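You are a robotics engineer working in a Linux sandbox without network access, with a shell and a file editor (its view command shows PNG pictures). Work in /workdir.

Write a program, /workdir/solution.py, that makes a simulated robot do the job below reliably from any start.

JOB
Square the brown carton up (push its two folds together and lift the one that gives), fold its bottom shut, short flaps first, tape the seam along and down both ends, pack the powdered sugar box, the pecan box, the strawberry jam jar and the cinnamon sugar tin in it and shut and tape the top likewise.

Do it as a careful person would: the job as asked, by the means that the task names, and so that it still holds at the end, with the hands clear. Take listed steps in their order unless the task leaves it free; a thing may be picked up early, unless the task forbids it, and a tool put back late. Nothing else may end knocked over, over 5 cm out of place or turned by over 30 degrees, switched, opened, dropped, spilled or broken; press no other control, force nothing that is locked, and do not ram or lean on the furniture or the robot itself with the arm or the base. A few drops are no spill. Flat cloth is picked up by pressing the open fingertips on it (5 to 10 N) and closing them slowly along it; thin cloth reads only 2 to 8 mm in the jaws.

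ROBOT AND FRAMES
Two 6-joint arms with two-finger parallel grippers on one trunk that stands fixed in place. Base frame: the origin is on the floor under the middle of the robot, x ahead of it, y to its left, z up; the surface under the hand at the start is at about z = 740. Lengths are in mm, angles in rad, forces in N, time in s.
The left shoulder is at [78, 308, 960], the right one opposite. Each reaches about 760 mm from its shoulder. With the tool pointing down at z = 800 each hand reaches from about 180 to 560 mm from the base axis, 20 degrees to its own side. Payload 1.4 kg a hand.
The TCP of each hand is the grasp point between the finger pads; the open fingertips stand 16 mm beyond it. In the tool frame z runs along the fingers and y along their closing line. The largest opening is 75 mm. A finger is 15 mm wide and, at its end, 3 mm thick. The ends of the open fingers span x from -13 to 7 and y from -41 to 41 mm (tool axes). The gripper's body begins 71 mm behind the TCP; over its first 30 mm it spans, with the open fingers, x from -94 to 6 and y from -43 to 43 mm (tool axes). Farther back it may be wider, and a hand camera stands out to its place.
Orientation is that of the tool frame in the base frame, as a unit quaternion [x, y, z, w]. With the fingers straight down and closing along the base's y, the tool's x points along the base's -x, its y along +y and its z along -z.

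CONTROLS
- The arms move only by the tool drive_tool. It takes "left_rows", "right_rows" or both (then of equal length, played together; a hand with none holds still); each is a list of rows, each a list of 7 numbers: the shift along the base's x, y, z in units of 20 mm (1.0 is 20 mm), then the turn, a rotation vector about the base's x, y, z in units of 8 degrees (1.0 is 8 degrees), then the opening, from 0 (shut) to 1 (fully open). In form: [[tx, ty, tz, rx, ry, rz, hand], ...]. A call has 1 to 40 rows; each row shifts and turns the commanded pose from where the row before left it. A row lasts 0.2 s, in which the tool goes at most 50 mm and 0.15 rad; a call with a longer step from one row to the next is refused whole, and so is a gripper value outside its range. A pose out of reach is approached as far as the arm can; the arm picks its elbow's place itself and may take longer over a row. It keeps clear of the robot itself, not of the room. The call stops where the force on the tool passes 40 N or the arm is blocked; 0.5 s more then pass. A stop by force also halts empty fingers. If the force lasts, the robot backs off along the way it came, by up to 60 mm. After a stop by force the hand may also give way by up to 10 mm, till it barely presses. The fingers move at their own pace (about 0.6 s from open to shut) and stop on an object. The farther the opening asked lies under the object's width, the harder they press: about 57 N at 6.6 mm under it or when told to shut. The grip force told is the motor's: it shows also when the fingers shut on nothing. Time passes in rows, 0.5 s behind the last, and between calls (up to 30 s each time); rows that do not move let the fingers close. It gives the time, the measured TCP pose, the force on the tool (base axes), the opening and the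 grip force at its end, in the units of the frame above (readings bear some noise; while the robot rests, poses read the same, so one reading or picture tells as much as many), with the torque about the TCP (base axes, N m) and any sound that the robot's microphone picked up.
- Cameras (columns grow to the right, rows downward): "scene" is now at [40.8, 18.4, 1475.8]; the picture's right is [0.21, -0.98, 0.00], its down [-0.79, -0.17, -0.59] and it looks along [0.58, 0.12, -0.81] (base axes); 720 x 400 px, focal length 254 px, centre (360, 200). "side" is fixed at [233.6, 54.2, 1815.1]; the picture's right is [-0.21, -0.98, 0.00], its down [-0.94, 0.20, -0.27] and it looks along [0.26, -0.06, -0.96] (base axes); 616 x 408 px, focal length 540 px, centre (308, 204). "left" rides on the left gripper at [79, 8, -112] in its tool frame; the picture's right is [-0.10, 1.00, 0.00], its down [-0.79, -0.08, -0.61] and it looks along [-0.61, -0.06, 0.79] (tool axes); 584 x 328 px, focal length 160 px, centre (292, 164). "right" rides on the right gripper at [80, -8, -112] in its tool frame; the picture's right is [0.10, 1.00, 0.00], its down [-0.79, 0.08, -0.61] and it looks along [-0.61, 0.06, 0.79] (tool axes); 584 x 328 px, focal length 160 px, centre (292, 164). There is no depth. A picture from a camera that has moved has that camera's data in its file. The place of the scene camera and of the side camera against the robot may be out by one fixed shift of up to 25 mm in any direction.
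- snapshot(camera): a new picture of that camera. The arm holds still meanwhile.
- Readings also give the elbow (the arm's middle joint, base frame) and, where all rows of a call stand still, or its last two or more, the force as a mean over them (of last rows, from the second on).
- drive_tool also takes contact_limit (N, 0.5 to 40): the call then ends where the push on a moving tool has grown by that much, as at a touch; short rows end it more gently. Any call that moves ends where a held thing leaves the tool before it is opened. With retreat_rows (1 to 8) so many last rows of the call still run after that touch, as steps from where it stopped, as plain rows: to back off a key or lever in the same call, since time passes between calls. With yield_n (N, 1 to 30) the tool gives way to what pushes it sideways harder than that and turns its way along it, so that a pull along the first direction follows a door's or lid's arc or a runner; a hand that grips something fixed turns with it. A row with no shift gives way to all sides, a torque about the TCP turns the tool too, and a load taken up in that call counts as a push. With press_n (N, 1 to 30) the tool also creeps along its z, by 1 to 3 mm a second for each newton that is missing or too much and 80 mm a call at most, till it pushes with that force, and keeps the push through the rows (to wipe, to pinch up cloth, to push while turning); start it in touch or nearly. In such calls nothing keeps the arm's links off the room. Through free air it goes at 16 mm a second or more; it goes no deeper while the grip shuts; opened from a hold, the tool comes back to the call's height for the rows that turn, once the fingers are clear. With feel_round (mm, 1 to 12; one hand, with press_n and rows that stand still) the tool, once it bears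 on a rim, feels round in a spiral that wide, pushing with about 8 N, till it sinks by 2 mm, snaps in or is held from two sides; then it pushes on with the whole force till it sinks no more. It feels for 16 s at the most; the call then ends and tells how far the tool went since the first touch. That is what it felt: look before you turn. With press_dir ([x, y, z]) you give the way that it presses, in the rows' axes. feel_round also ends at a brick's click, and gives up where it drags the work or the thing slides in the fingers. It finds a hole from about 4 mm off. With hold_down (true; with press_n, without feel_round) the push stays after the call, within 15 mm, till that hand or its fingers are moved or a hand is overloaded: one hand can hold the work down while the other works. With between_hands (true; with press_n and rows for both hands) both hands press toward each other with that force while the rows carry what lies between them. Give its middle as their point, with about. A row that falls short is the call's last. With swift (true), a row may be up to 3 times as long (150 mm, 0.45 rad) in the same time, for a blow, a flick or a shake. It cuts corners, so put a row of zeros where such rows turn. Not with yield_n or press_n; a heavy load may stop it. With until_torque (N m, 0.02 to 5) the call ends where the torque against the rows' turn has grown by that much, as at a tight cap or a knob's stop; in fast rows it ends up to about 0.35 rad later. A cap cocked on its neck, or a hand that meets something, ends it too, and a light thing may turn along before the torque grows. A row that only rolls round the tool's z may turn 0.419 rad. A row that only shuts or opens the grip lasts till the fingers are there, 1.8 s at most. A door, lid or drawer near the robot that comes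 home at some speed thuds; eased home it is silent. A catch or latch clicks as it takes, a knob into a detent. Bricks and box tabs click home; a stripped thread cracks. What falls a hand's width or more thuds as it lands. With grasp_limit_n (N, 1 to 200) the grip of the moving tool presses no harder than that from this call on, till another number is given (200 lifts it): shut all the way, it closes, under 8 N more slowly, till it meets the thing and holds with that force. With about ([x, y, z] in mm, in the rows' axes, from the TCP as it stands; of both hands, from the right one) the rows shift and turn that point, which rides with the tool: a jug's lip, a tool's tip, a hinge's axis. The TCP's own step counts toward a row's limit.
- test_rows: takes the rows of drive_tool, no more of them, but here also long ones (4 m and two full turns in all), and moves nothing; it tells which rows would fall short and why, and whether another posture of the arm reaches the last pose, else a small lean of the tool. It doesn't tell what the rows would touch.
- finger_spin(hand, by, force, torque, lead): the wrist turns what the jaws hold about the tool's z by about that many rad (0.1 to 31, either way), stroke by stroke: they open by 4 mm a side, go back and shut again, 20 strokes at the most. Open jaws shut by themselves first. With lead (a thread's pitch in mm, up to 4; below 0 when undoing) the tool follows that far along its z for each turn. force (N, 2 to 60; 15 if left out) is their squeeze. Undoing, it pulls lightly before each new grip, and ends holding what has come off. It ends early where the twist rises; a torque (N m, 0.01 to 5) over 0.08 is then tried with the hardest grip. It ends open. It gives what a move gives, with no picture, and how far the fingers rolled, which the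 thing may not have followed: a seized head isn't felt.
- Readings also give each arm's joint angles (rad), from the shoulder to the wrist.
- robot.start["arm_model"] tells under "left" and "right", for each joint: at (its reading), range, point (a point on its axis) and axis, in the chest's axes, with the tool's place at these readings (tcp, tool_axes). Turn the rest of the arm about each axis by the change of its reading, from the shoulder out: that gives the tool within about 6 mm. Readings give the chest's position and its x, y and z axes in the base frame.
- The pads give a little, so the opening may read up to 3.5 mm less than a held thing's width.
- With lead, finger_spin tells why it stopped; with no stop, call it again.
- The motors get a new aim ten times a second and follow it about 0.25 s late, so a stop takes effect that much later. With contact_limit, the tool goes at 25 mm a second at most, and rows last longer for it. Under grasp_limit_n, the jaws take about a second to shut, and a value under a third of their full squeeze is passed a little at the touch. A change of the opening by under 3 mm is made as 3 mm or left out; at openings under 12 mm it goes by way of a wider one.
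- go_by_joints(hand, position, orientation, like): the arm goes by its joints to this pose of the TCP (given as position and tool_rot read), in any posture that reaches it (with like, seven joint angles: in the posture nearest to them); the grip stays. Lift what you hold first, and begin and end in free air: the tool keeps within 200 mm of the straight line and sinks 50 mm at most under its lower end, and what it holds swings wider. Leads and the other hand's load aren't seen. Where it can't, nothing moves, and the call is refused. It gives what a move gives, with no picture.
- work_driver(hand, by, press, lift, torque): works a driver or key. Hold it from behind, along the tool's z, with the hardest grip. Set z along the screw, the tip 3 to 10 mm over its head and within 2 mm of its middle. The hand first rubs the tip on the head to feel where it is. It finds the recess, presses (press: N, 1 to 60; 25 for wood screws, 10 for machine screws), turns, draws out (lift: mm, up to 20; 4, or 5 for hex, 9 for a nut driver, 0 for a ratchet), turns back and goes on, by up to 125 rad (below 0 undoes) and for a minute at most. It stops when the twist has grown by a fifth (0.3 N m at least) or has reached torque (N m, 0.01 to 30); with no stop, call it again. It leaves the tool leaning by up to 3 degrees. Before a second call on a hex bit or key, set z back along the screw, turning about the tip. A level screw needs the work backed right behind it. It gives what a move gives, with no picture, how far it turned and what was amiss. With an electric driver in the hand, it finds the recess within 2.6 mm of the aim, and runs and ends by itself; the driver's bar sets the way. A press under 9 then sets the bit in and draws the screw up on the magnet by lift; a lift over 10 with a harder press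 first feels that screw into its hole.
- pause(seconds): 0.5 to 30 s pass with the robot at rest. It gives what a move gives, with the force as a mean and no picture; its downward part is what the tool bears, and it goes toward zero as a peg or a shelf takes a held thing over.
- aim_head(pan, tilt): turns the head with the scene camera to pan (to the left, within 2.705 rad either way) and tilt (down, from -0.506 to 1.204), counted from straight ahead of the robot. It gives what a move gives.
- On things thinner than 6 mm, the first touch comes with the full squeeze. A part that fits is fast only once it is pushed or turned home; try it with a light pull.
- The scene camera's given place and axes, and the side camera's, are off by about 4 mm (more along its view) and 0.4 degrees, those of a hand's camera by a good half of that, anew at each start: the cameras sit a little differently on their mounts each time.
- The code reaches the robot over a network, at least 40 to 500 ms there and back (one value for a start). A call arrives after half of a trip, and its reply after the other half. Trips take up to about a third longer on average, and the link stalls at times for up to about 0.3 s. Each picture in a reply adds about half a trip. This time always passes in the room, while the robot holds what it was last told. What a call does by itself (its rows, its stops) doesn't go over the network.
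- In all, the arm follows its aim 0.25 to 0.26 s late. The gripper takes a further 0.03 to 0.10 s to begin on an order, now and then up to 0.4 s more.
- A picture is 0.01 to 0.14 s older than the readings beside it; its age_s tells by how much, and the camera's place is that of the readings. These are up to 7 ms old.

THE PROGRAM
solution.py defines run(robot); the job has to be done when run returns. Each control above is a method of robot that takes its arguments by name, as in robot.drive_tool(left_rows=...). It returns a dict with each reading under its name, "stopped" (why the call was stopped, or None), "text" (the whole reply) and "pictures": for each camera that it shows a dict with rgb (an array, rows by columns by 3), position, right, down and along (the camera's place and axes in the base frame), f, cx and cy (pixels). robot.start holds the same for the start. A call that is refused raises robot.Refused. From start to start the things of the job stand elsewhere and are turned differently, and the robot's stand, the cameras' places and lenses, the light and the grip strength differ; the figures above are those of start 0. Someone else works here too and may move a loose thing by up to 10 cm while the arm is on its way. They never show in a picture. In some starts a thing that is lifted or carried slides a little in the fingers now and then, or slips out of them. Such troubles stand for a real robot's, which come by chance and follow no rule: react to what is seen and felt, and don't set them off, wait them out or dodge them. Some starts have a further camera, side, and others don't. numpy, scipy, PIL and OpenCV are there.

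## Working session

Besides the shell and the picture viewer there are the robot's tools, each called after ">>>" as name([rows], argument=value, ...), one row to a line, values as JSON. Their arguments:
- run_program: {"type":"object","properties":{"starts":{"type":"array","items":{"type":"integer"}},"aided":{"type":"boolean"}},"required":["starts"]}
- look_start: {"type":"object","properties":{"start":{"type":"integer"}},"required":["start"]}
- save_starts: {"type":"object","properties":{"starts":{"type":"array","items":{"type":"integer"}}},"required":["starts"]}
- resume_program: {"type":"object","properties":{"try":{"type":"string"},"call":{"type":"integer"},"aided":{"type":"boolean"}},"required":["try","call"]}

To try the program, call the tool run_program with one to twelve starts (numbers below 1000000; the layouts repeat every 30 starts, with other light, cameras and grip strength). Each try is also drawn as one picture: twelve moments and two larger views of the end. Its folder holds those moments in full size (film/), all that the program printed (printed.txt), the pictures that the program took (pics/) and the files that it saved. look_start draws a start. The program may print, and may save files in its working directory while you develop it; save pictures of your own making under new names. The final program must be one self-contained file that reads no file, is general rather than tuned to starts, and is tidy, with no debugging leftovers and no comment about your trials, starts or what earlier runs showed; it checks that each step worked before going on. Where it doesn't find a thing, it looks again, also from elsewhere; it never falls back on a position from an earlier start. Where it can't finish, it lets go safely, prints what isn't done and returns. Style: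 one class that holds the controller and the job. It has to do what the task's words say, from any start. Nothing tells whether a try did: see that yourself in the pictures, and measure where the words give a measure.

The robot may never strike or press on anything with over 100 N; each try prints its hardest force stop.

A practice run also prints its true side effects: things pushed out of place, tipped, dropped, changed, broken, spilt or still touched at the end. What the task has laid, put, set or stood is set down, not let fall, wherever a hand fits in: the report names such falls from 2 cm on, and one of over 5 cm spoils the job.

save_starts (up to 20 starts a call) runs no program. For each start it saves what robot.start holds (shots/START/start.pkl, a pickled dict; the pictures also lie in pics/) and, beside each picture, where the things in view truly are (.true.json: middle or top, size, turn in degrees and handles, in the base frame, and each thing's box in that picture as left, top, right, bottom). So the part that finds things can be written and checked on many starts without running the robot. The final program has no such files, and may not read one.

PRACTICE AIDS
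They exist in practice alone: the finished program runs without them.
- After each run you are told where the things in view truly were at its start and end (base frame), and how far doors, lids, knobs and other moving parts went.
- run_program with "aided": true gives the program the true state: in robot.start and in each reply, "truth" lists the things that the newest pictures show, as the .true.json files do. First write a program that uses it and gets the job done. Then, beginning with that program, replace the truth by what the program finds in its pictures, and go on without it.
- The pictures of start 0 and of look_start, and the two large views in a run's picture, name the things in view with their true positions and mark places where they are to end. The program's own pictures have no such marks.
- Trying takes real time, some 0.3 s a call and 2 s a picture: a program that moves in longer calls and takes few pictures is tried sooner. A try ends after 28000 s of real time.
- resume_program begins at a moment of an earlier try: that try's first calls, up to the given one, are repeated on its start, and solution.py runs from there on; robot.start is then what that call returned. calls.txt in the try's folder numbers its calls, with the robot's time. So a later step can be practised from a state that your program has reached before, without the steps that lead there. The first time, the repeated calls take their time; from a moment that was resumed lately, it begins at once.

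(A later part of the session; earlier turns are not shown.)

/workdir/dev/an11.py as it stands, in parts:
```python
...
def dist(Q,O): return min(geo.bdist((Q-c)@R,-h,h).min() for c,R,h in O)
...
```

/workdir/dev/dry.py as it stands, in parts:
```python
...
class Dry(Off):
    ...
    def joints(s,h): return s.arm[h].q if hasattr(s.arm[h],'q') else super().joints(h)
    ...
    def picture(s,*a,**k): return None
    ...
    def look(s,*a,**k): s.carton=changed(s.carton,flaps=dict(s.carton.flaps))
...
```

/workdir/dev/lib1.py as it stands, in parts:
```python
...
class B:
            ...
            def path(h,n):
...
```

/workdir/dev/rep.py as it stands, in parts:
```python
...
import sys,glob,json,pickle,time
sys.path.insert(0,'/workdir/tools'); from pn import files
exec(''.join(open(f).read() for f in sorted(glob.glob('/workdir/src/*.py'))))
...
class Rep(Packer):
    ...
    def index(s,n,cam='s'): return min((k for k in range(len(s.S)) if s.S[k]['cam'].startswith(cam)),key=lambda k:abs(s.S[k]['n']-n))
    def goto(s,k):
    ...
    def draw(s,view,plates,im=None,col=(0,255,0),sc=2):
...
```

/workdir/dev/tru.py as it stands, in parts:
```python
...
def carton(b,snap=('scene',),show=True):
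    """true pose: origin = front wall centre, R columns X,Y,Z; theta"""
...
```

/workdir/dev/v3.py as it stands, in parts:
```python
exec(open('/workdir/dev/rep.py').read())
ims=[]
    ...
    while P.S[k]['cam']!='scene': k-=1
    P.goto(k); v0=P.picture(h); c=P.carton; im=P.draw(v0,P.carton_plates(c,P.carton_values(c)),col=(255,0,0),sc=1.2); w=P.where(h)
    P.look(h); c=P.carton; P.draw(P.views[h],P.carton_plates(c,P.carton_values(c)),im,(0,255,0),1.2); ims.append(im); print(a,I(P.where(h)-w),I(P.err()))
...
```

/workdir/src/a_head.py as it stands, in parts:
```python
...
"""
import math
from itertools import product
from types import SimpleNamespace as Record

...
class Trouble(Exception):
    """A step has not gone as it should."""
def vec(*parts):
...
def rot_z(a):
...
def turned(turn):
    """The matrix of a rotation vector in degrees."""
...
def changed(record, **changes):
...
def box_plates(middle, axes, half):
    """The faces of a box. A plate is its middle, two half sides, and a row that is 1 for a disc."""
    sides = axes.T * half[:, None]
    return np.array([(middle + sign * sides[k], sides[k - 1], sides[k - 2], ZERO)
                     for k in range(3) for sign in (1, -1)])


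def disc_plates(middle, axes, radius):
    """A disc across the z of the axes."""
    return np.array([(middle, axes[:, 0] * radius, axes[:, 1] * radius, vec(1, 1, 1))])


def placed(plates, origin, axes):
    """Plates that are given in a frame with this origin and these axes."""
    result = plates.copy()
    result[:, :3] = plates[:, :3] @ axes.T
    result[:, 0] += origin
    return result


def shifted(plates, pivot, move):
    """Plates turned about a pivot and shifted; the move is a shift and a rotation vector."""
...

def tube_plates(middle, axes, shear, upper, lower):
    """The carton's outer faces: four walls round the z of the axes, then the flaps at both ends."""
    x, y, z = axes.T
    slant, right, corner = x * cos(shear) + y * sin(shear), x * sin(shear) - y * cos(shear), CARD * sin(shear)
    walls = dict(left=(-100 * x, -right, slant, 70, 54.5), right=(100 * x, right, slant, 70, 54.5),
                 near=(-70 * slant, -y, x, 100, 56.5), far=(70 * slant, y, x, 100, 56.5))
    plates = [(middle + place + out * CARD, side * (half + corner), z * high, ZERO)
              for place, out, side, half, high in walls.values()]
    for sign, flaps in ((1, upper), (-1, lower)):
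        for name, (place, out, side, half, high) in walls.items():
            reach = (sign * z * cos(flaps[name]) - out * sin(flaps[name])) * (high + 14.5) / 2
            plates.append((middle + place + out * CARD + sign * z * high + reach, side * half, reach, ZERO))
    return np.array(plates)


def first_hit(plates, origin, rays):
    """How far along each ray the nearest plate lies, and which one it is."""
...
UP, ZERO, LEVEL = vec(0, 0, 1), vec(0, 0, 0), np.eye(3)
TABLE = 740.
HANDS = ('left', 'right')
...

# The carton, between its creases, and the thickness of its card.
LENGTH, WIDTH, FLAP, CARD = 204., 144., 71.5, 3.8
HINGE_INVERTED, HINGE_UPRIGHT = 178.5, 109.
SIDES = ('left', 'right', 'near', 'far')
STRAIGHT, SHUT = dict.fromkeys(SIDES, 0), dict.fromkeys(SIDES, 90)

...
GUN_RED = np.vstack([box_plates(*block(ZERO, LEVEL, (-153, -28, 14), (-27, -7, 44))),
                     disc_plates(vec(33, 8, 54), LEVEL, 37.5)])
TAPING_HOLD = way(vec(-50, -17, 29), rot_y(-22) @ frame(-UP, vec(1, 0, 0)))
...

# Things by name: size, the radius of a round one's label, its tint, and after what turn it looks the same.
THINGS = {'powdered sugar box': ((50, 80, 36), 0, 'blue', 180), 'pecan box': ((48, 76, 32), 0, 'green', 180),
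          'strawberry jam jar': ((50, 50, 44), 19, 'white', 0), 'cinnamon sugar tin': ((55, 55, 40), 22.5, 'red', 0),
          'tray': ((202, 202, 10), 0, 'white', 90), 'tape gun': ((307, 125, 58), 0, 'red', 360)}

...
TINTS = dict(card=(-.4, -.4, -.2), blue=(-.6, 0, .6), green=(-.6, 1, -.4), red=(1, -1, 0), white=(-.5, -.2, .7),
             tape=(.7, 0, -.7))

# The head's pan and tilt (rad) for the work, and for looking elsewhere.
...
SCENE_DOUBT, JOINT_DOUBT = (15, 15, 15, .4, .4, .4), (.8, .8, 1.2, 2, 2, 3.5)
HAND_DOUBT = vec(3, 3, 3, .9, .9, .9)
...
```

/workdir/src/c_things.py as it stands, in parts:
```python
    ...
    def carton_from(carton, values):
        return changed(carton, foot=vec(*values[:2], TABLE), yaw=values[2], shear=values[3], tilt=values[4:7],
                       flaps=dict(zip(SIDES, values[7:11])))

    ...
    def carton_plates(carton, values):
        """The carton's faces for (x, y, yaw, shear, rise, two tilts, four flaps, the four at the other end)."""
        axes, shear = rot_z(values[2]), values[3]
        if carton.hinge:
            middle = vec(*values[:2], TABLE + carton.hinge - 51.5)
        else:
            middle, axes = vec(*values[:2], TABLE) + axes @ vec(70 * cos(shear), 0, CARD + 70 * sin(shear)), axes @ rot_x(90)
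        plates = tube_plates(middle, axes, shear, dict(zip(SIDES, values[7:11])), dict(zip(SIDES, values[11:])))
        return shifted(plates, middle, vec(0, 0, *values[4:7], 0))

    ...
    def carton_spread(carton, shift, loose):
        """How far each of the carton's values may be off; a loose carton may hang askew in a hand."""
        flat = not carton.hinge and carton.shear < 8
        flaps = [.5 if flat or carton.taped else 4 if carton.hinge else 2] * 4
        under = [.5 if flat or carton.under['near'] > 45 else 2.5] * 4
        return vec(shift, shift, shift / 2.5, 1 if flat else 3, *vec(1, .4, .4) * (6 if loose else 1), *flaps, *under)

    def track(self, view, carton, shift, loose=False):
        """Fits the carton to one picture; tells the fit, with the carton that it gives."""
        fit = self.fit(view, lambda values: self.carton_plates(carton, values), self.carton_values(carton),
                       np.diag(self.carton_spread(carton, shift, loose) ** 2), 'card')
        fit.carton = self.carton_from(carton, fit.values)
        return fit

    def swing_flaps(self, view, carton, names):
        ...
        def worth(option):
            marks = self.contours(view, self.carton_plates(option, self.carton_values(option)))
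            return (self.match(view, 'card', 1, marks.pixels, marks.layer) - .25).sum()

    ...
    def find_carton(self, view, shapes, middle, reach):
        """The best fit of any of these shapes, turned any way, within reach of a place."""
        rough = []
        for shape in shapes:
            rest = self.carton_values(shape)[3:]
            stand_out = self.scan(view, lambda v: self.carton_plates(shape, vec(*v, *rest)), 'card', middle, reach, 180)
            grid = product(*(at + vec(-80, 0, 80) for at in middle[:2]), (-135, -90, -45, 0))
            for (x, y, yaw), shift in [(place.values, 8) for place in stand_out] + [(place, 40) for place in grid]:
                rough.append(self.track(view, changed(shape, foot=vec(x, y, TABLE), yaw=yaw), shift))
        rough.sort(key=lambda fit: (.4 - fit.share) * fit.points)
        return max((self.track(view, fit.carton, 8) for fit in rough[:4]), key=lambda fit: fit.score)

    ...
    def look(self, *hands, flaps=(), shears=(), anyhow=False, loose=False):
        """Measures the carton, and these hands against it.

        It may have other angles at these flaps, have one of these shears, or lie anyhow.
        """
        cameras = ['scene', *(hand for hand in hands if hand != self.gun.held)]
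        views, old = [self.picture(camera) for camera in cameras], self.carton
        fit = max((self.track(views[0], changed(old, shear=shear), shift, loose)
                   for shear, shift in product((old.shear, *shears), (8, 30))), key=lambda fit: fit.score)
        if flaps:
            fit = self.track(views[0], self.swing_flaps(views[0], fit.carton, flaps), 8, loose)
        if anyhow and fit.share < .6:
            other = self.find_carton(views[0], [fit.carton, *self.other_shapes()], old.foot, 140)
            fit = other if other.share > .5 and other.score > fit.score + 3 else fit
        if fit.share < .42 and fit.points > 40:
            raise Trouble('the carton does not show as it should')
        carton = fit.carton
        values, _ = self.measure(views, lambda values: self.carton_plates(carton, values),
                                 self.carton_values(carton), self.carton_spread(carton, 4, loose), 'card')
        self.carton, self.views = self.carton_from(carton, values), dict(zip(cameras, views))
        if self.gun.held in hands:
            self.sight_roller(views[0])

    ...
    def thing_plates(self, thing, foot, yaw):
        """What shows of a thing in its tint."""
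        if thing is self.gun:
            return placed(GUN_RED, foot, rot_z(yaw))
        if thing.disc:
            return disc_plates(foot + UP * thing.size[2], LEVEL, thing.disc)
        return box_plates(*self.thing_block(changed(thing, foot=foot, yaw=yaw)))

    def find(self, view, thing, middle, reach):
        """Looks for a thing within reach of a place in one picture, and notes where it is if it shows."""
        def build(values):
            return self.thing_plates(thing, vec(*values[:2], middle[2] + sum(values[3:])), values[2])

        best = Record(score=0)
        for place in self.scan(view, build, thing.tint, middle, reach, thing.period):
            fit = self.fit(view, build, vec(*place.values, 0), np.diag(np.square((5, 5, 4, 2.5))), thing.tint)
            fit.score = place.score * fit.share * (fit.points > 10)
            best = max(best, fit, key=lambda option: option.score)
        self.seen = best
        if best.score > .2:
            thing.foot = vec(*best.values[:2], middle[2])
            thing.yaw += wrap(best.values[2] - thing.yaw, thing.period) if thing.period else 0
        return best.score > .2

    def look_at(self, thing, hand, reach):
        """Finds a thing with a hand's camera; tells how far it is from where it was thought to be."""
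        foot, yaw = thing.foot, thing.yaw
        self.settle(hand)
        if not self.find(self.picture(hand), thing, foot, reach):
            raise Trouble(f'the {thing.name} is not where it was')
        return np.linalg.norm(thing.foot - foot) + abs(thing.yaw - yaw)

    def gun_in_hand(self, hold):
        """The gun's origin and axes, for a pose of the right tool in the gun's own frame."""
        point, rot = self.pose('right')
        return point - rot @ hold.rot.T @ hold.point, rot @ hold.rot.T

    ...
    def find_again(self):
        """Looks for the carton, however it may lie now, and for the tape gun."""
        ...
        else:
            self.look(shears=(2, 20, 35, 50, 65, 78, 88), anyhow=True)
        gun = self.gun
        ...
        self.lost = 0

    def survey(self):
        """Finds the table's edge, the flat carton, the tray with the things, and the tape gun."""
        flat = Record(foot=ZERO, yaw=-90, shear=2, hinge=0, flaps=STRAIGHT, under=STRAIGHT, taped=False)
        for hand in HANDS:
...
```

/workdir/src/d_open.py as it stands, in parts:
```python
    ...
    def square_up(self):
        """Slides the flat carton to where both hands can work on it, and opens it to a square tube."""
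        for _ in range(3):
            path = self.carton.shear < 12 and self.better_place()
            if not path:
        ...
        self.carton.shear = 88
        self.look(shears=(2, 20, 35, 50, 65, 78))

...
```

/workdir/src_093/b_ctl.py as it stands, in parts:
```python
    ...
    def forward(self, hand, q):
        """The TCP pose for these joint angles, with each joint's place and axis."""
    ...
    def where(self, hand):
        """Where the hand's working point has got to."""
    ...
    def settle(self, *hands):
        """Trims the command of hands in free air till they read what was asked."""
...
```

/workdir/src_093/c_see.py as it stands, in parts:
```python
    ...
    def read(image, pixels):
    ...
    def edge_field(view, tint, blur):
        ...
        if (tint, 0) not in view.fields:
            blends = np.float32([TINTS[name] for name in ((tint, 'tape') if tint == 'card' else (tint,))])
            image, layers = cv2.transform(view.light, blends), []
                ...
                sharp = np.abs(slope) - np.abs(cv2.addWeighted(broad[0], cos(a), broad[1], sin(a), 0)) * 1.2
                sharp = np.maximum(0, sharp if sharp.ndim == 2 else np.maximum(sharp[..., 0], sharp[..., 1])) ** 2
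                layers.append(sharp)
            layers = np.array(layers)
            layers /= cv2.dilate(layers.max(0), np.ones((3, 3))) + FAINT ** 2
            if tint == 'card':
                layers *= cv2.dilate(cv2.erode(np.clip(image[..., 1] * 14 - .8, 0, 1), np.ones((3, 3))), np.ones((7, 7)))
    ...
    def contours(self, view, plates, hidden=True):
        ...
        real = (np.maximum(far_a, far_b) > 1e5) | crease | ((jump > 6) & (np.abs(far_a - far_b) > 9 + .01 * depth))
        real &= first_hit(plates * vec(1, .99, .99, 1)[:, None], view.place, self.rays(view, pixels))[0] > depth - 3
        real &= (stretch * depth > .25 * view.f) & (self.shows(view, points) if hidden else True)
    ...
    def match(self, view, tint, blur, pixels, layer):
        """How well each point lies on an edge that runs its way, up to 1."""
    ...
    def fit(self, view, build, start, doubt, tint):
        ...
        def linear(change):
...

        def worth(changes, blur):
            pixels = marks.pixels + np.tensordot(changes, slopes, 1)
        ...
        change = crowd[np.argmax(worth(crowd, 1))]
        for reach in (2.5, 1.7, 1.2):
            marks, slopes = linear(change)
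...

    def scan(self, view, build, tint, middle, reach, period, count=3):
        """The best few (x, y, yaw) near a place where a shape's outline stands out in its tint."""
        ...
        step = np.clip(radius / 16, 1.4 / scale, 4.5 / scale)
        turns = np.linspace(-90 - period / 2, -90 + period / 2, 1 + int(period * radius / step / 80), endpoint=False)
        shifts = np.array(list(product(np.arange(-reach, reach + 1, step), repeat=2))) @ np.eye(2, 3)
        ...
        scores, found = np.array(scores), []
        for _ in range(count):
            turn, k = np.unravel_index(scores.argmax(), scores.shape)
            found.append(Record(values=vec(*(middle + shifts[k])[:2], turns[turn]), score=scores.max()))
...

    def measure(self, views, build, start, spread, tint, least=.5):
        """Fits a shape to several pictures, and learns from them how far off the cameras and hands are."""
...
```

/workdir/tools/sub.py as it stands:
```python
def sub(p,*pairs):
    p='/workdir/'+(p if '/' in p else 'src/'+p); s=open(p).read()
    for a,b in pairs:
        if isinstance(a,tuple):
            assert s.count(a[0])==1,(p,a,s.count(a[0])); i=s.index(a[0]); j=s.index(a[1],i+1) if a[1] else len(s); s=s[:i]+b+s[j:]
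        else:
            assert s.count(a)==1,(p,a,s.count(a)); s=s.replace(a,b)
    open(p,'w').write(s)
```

View /workdir/view/a.png

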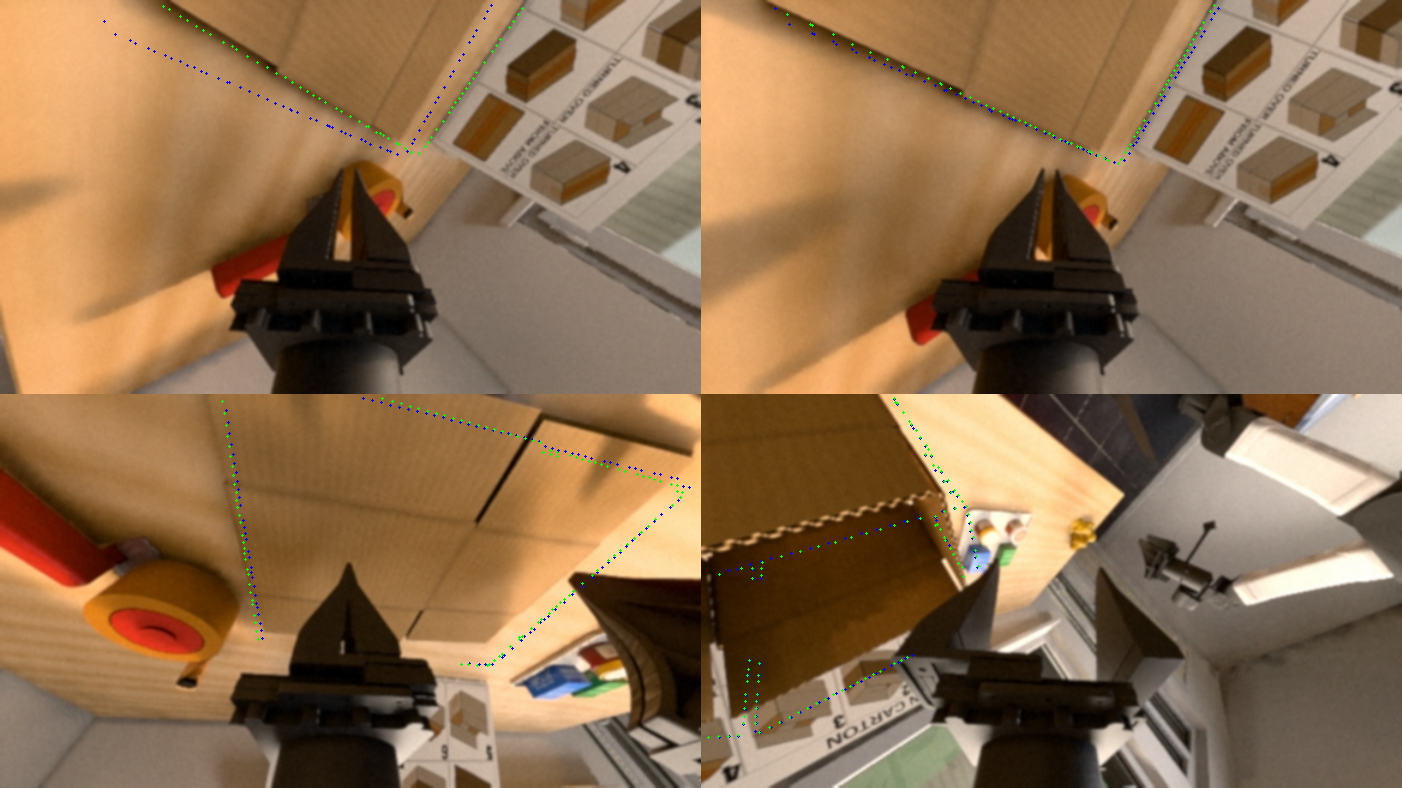

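```bash
cd /workdir; cat > dev/v4.py <<'E'
exec(open('/workdir/dev/rep.py').read())
ims=[]
for run in sys.argv[1:]:
    P=Rep(run)
    for k,sh in enumerate(P.S):
        if 'look_at' in sh['who'] and 'pack' in sh['step']:
            P.goto(k); h=sh['cam']; p=P.where(h); t=min(P.things,key=lambda t:np.linalg.norm(t.foot-p)+1e3*t.done)
            if not t.disc: continue
            v=P.picture(h); im=P.draw(v,P.thing_plates(t,t.foot,t.yaw),col=(255,0,0),sc=2)[40:420,330:830].copy(); cv2.putText(im,f"{run}#{sh['n']}{h[0]}",(3,14),0,.5,(0,255,255),2); ims.append(im)
ims=ims[:12]
while len(ims)%3: ims.append(ims[-1]*0)
cv2.imwrite('view/a.png',cv2.resize(np.vstack([np.hstack(ims[k:k+3]) for k in range(0,len(ims),3)]),None,fx=.8,fy=.8,interpolation=cv2.INTER_AREA))
E
python3 dev/v4.py 094_77 094_62
```

```text
(no output)
```

View /workdir/view/a.png

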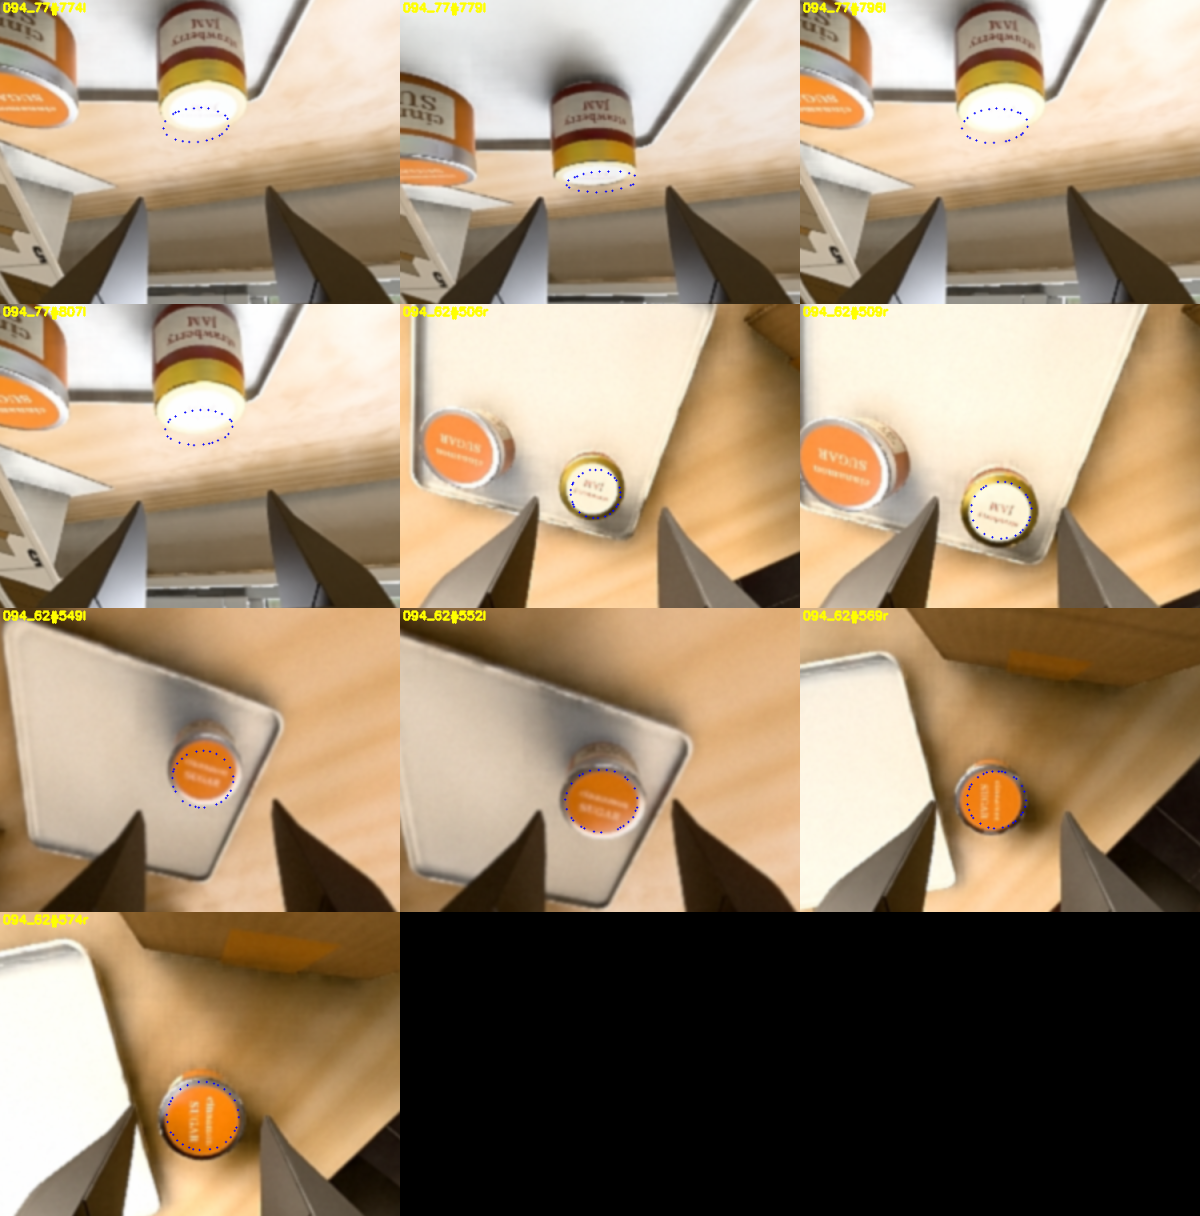

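```bash
cd /workdir; rm -rf src_094; cp -r src src_094
cat > /tmp/p.py <<'E'
import sys; sys.path.insert(0,'/workdir/tools')
from sub import sub
sub('a_head.py',
 ('''    """The faces of a box. A plate is its middle, two half sides, and a row that is 1 for a disc."""''',
  '''    """The faces of a box. A plate is its middle, two half sides, and whether it is round and whether printed."""'''),
 (('def disc_plates','def placed'),'''def disc_plates(middle, radius, printed=False):
    """A level disc."""
    return np.array([(middle, (radius, 0, 0), (0, radius, 0), (1, printed, 0))], float)


def can_plates(foot, radius, height):
    """The side and the top of an upright cylinder."""
    side = np.array([((radius * .99, 0, height / 2), (0, radius * .197, 0), (0, 0, height / 2), ZERO)])
    return np.vstack([disc_plates(foot + UP * height, radius),
                      *(placed(side, foot, rot_z(angle)) for angle in np.arange(0, 360, 22.5))])


'''),
 ('def tube_plates(middle, axes, shear, upper, lower):\n    """The carton\'s outer faces: four walls round the z of the axes, then the flaps at both ends."""',
  'def tube_plates(middle, axes, shear, upper, lower, flat):\n    """The carton\'s outer faces: four walls round the z of the axes, the flaps, and a flat one\'s slits."""'),
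 ('''side * half, reach, ZERO))
    return''','''side * half, reach, ZERO))
        if flat:
            plates.append((middle - 100 * x + 70 * slant + y * (CARD + .3) + sign * z * 91, x * 2, z * 35, (0, 1, 0)))
    return'''),
 ("disc_plates(vec(33, 8, 54), LEVEL, 37.5)","disc_plates(vec(33, 8, 54), 37.5)"),
 ("'tape gun': ((307, 125, 58), 0, 'red', 360)","'tape gun': ((307, 125, 58), 0, 'red', 180)"),
 ("its tint, and after what turn it looks the same.","its tint, and the range of turns to search."),
 ("             tape=(.7, 0, -.7))","             tape=(.7, 0, -.7))\nBROWN, ANY_COLOUR = 'card tape', 'card tape red'"),
)
sub('c_see.py',
 ("blends = np.float32([TINTS[name] for name in ((tint, 'tape') if tint == 'card' else (tint,))])","blends = np.float32([TINTS[name] for name in tint.split()])"),
 ('''                sharp = np.maximum(0, sharp if sharp.ndim == 2 else np.maximum(sharp[..., 0], sharp[..., 1])) ** 2
                layers.append(sharp)
''','''                layers.append(reduce(np.maximum, cv2.split(sharp), 0) ** 2)
'''),
 ("            if tint == 'card':","            if tint == BROWN:"),
 ("        real &= first_hit(plates * ","        real |= plates[index, 3, 1] > 0\n        real &= first_hit(plates * "),
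 ("def scan(self, view, build, tint, middle, reach, period, count=3):","def scan(self, view, build, tint, middle, reach, heading, period):"),
 ("turns = np.linspace(-90 - period / 2, -90 + period / 2, 1 + int(period * radius / step / 80), endpoint=False)","turns = heading + period * np.linspace(-.5, .5, 1 + int(period * radius / step / 80), endpoint=False)"),
 ("for _ in range(count):\n            turn","for _ in range(3):\n            turn"),
 (("    def measure(",""),'''    def link(self, view, count):
        """How so many values of a shape and a camera's pose follow from these values and all the errors."""
        link = np.eye(count + 6, count + 30)
        if view.name in HANDS:
            own = 6 + 6 * HANDS.index(view.name)
            places, axes = self.forward(view.name, self.joints(view.name))[2:]
            link[count:, count:] = np.eye(6, 30, 12 + own)
            link[count:, count + own:count + own + 6] = np.hstack([np.radians(np.cross(axes, view.pivot - places)), axes]).T
        return link

    def measure(self, views, build, start, spread, tint):
        """Fits a shape to several pictures, and learns from them how far off the cameras and hands are.

        A Kalman filter's state holds the shape's values, the scene camera's error, each arm's joint
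        offsets and each hand's passing error. Where a fit is poor, that arm's offsets are doubted anew.
        """
        def fit_within(doubt):
            prior = link @ doubt @ link.T + np.eye(n + 6) * 1e-6
            fit = self.fit(view, lambda v: shifted(build(v[:n]), view.pivot, -v[n:]), link @ state, prior, tint)
            return changed(fit, prior=prior, whole=doubt, good=fit.share > .5 and fit.points > 14)

        n, hands = len(start), [view.name for view in views if view.name in HANDS]
        state, fits = np.concatenate([start, np.zeros(30)]), {}
        doubt = block_diag(np.diag(np.square(spread)), self.doubt * bool(hands), np.diag(np.tile(HAND_DOUBT, 2) ** 2))
        for view in views:
            link, anew = self.link(view, n), np.zeros(n + 30)
            anew[n + 6:n + 18] = np.square(JOINT_DOUBT * 2) * np.repeat([view.name == hand for hand in HANDS], 6)
            fit = fit_within(doubt + np.diag(anew) / 200)
            if fit.share < .56 and anew.any():
                other = fit_within(doubt + np.diag(anew))
                fit = other if other.share > fit.share + .1 and other.points > 30 else fit
            fits[view.name] = fit
            if fit.good:
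                rot = turned(fit.values[-3:])
                view.place = view.pivot + rot @ (view.place - view.pivot) + fit.values[n:-3]
                view.axes = rot @ view.axes
                gain = fit.whole @ link.T @ np.linalg.inv(fit.prior)
                state = state + gain @ (fit.values - link @ state)
                doubt = fit.whole - gain @ (fit.prior - fit.doubt) @ gain.T
        if hands:
            self.doubt = doubt[n:n + 18, n:n + 18]
            self.scene_error = self.scene_error + state[n:n + 6]
            for k, arm in enumerate(self.arm.values()):
                offset = state[n + 6 + 6 * k:n + 12 + 6 * k]
                arm.offset, arm.q = arm.offset + offset, arm.q + offset
                arm.bias = arm.bias + state[n + 18 + 6 * k:n + 21 + 6 * k]
        return state[:n], fits
'''))
sub('a_head.py',("import math\n","import math\nfrom functools import reduce\n"))
sub('c_things.py',
 ("        return changed(carton, foot=vec(*values[:2], TABLE), yaw=values[2], shear=values[3], tilt=values[4:7],\n                       flaps=dict(zip(SIDES, values[7:11])))",
  "        return changed(carton, foot=vec(*values[:2], TABLE), yaw=values[2], shear=values[3] if values[3] > 8 else FLAT,\n                       flaps=dict(zip(SIDES, values[7:11])))"),
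 ("        plates = tube_plates(middle, axes, shear, dict(zip(SIDES, values[7:11])), dict(zip(SIDES, values[11:])))",
  "        upper, lower = dict(zip(SIDES, values[7:11])), dict(zip(SIDES, values[11:]))\n        plates = tube_plates(middle, axes, shear, upper, lower, carton.shear == FLAT)"),
 ("        flat = not carton.hinge and carton.shear < 8\n","        flat = carton.shear == FLAT\n"),
 ("1 if flat else 3, *vec","0.3 if flat else 3, *vec"),
 ("loose) ** 2), 'card')","loose) ** 2), BROWN)"),
 ("self.match(view, 'card', 1","self.match(view, BROWN, 1"),
 ("'card', middle, reach, 180)","'card', middle, reach, -90, 180)"),
 ("self.carton_spread(carton, 4, loose), 'card')","self.carton_spread(carton, 4, loose), BROWN)"),
 ("            return disc_plates(foot + UP * thing.size[2], LEVEL, thing.disc)","            return disc_plates(foot + UP * thing.size[2], thing.disc, True)"),
 ("thing.tint, middle, reach, thing.period):","thing.tint, middle, reach, thing.yaw, thing.period):"),
 (("    def look_at(self","    def gun_in_hand"),'''    def look_at(self, thing, hand):
        """Measures a thing and the hand against it; tells how far it is from where it was thought to be."""
        def build(values):
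            foot = vec(*values[:2], thing.foot[2])
            plates = self.thing_plates(thing, foot, values[2])
            return np.vstack([plates, can_plates(foot, thing.size[0] / 2, thing.size[2] - .3)]) if thing.disc else plates

        self.settle(hand)
        view, old = self.picture(hand), vec(*thing.foot[:2], thing.yaw)
        tint = thing.tint if thing is self.gun else ANY_COLOUR
        near, far = (self.fit(view, lambda v: shifted(build(v[:3]), view.pivot, v[3:]), vec(*old, *np.zeros(6)),
                              np.diag(vec(shift, shift, 5, *HAND_DOUBT * 1.3) ** 2), tint) for shift in (6, 30))
        start = far.values[:3] if far.score > near.score + 4 else old
        values, fits = self.measure([view], build, start, (6, 6, 4), tint)
        if not fits[hand].good:
            raise Trouble(f'the {thing.name} is not where it was')
        thing.foot, thing.yaw = vec(*values[:2], thing.foot[2]), values[2] * bool(thing.period)
        return math.dist(values[:2], old[:2])

'''),
 ("shear=2, hinge=0, flaps=STRAIGHT","shear=FLAT, hinge=0, flaps=STRAIGHT"),
 ("shears=(2, 20, 35, 50, 65, 78, 88)","shears=(FLAT, 20, 35, 50, 65, 78, 88)"),
)
sub('d_open.py',("shears=(2, 20, 35, 50, 65, 78))","shears=(FLAT, 20, 35, 50, 65, 78), anyhow=True)"))
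sub('a_head.py',("HINGE_INVERTED, HINGE_UPRIGHT = 178.5, 109.\n","HINGE_INVERTED, HINGE_UPRIGHT = 178.5, 109.\nFLAT = 2\n"),
 ("# The carton, between its creases, and the thickness of its card.","# The carton between its creases, its card, its flaps' creases above the table, its shear when flat."))
E
python3 /tmp/p.py; sed -i 's/P.goto(k); v0/P.goto(k); P.carton.shear=P.carton.shear if P.carton.shear>8 else 2; v0/' dev/v3.py; python3 dev/v3.py 094_41#35r 094_41#67r 094_41#195r 094_41#48l 094_54#64r 094_54#31l
```

```text
094_41#35r (-9,-10,-12) (10,9,-1,0)
094_41#67r (10,2,5) (13,9,-3,0)
094_41#195r (-4,6,21) (12,1,0,-1)
094_41#48l (0,-2,-2) (9,7,-1,0)
094_54#64r (2,2,-1) (6,8,0,0)
094_54#31l (0,0,0) (13,20,-1,0)
```

View /workdir/view/a.png

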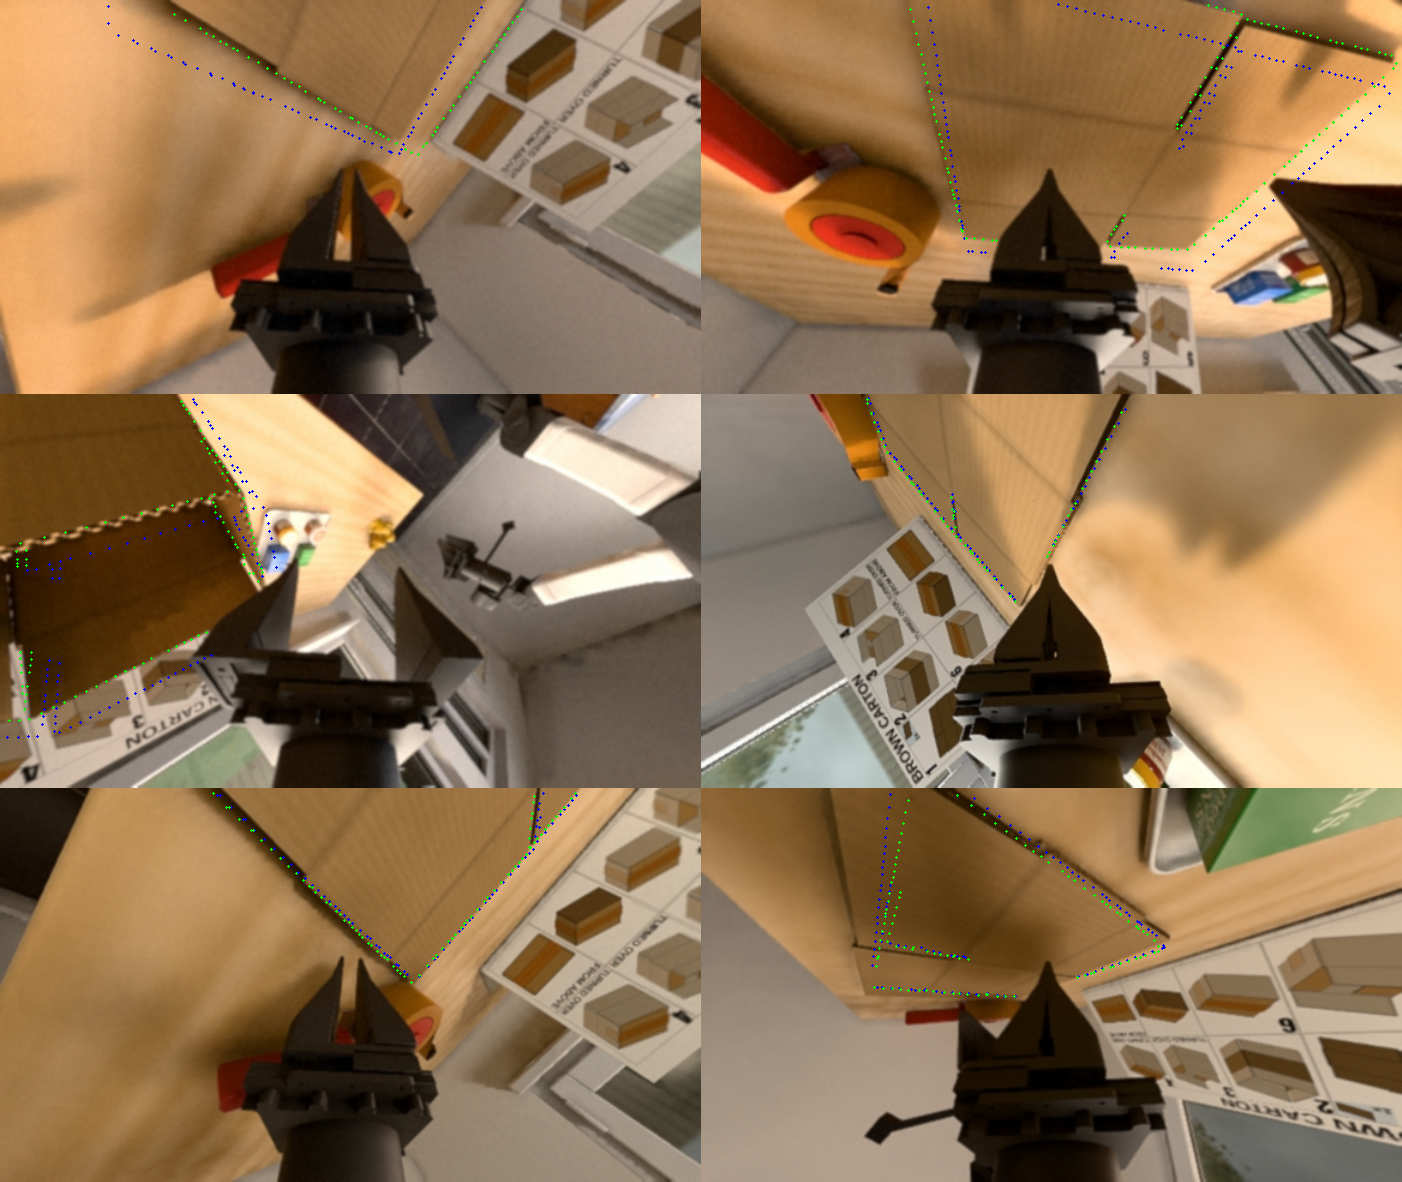

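```bash
cd /workdir; cat > dev/v5.py <<'E'
"""search robustness: hand views of the carton fitted from a perturbed calibration"""
exec(open('/workdir/dev/rep.py').read())
import os
runs=['094_41','094_54','094_62','094_69','094_77','093_32','093_38','093_39','093_44','093_47','092_30','092_33','092_46','092_51','092_56']
part=int(sys.argv[1]); rng=np.random.default_rng(part); res=[]; t0=time.time()
for run in runs[part::2]:
    P=Rep(run); ks=[k for k,sh in enumerate(P.S) if sh['cam']!='scene' and 'line_up' in sh['who'] and sh['n']<(70 if run=='094_54' else 200)]
    for k in ks[::max(1,len(ks)//5)][:6]:
        h=P.S[k]['cam']; j=k
        while P.S[j]['cam']!='scene': j-=1
        def prep():
            P.goto(j); P.carton.shear=P.carton.shear if P.carton.shear>8 else 2; P.gun.held=None
        prep()
        try: P.look(h)
        except Trouble: continue
        ref=P.where(h); off=P.arm[h].offset.copy(); c=P.carton; se=P.scene_error
        for rep in range(2):
            prep(); P.carton=c; P.scene_error=se+np.r_[rng.normal(size=3)*7,0,0,0]; P.arm[h].offset=off+rng.normal(size=6)*JOINT_DOUBT; P.arm[h].bias=ZERO; P.doubt=np.diag(np.square(SCENE_DOUBT+JOINT_DOUBT*2))
            m=P.measure; out={}
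            def mm(*a): 
                v,f=m(*a); out.update(f); return v,f
            P.measure=mm
            try: P.look(h)
            except Trouble: out[h]=Record(good=False,share=0)
            del P.measure
            d=np.linalg.norm((P.where(h)-P.carton.foot)-(ref-c.foot)); res.append((d,out[h].good))
            if d>8 and len(sys.argv)>2: print(run,P.S[k]['n'],h,P.S[k]['who'],round(d),round(out[h].share,2))
r=np.array(res); print('n',len(r),'ok',((r[:,0]<8)&(r[:,1]>0)).sum(),'wrong',((r[:,0]>=8)&(r[:,1]>0)).sum(),'none',(r[:,1]==0).sum(),'median',np.median(r[:,0]).round(1),'t',round(time.time()-t0))
E
export OMP_NUM_THREADS=1; (python3 dev/v5.py 0 v > /tmp/a0 & python3 dev/v5.py 1 v > /tmp/a1; wait); cat /tmp/a0 /tmp/a1
```

```text
094_41 81 left line_up:slide_flat 9 0.53
094_41 135 left line_up:push_folds 14 0.61
094_41 135 left line_up:push_folds 18 0.54
094_41 149 left line_up:push_folds 11 0.57
094_62 54 left line_up:push_folds 11 0.69
094_62 124 right line_up:fold_short 11 0.5
094_77 38 right line_up:slide_flat 32 0.49
094_77 83 right line_up:push_folds 28 0.52
094_77 83 right line_up:push_folds 10 0.61
094_77 112 left line_up:stand_up 11 0.57
093_38 55 left line_up:slide_flat 27 0.4
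093_38 96 left line_up:push_folds 35 0.55
093_38 136 left line_up:push_folds 17 0.63
093_38 136 left line_up:push_folds 21 0.64
093_44 63 left line_up:push_folds 30 0.46
092_30 60 left line_up:push_folds 8 0.63
092_46 71 left line_up:push_folds 9 0.6
092_46 71 left line_up:push_folds 14 0.59
092_46 77 right line_up:push_folds 11 0.6
092_56 70 left line_up:push_folds 16 0.59
n 94 ok 74 wrong 16 none 4 median 2.7 t 51
094_54 30 left line_up:slide_flat 15 0.47
094_54 30 left line_up:slide_flat 10 0.46
094_54 57 left line_up:push_folds 10 0.65
094_54 57 left line_up:push_folds 8 0.67
093_32 30 left line_up:push_folds 30 0.53
093_32 30 left line_up:push_folds 10 0.63
093_32 35 left line_up:push_folds 14 0.61
093_32 87 right line_up:fold_short 11 0.49
093_32 87 right line_up:fold_short 8 0.52
093_39 50 left line_up:slide_flat 9 0.68
093_39 57 left line_up:slide_flat 8 0.69
093_39 81 right line_up:push_folds 8 0.69
093_39 89 right line_up:push_folds 24 0.44
093_47 66 left line_up:push_folds 9 0.63
093_47 74 right line_up:push_folds 18 0.56
092_51 64 left line_up:push_folds 17 0.64
n 76 ok 60 wrong 12 none 4 median 3.0 t 42
```

```bash
cd /workdir; cat > /tmp/p.py <<'E'
import sys; sys.path.insert(0,'/workdir/tools')
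from sub import sub
sub('c_see.py',
 (("        def worth(changes, blur):","        for reach in (2.5"),'''        def search(base, crowd, blurs):
            """Breeds the changes that match best, from blurred edges to sharp ones; the best comes first."""
            for blur in blurs:
                mixes = random.integers(50, size=(3, 500))
                pixels = marks.pixels + np.tensordot(crowd - base, slopes, 1)
                worth = self.match(view, tint, blur, pixels, marks.layer).sum(1) * .4 - (crowd ** 2).sum(1) / 2
                best = crowd[np.argsort(-worth)[:50]]
                crowd = np.vstack([best, best[mixes[0]] + .45 * (best[mixes[1]] - best[mixes[2]])])
            return crowd

        change = np.zeros(count)
        marks, slopes = linear(change)
        if len(marks.index) < 8:
            return Record(values=start, doubt=doubt, points=0, share=0., score=0.)
        _, sway, modes = np.linalg.svd((slopes * marks.normal).sum(2).T / math.sqrt(len(marks.index)), full_matrices=False)
        modes = modes[:max(1, (sway > .4).sum())]
        crowd = random.normal(size=(1200, len(modes))) * random.uniform(.4, 1.5, (1200, 1)) @ modes
        if sway[0] > 6 and view.name in HANDS:
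            crowd = search(change, np.vstack([crowd, -crowd]), (8, 8, 4, 4))
            change = crowd[0]
            marks, slopes = linear(change)
        change = search(change, crowd, (4, 4, 2, 2, 2, 1, 1) if sway[0] > 3 else (2, 2, 1, 1, 1))[0]
'''))
E
python3 /tmp/p.py; export OMP_NUM_THREADS=1; (python3 dev/v5.py 0 v > /tmp/a0 & python3 dev/v5.py 1 v > /tmp/a1; wait); cat /tmp/a0 /tmp/a1 | awk '$5>13 || /^n/'
```

```text
094_41 135 left line_up:push_folds 18 0.54
094_77 67 left line_up:slide_flat 20 0.62
094_77 83 right line_up:push_folds 28 0.51
093_38 55 left line_up:slide_flat 27 0.41
093_38 136 left line_up:push_folds 18 0.46
093_38 136 left line_up:push_folds 21 0.64
092_46 71 left line_up:push_folds 14 0.6
092_56 70 left line_up:push_folds 16 0.58
n 94 ok 77 wrong 15 none 2 median 2.5 t 59
094_54 37 left line_up:slide_flat 24 0.61
093_32 30 left line_up:push_folds 31 0.52
093_32 87 right line_up:fold_short 14 0.48
093_32 117 left line_up:roll_long 36 0.64
093_47 74 right line_up:push_folds 17 0.56
093_47 128 right line_up:fold_short 24 0.5
092_51 64 left line_up:push_folds 16 0.63
n 76 ok 59 wrong 14 none 3 median 3.2 t 49
```

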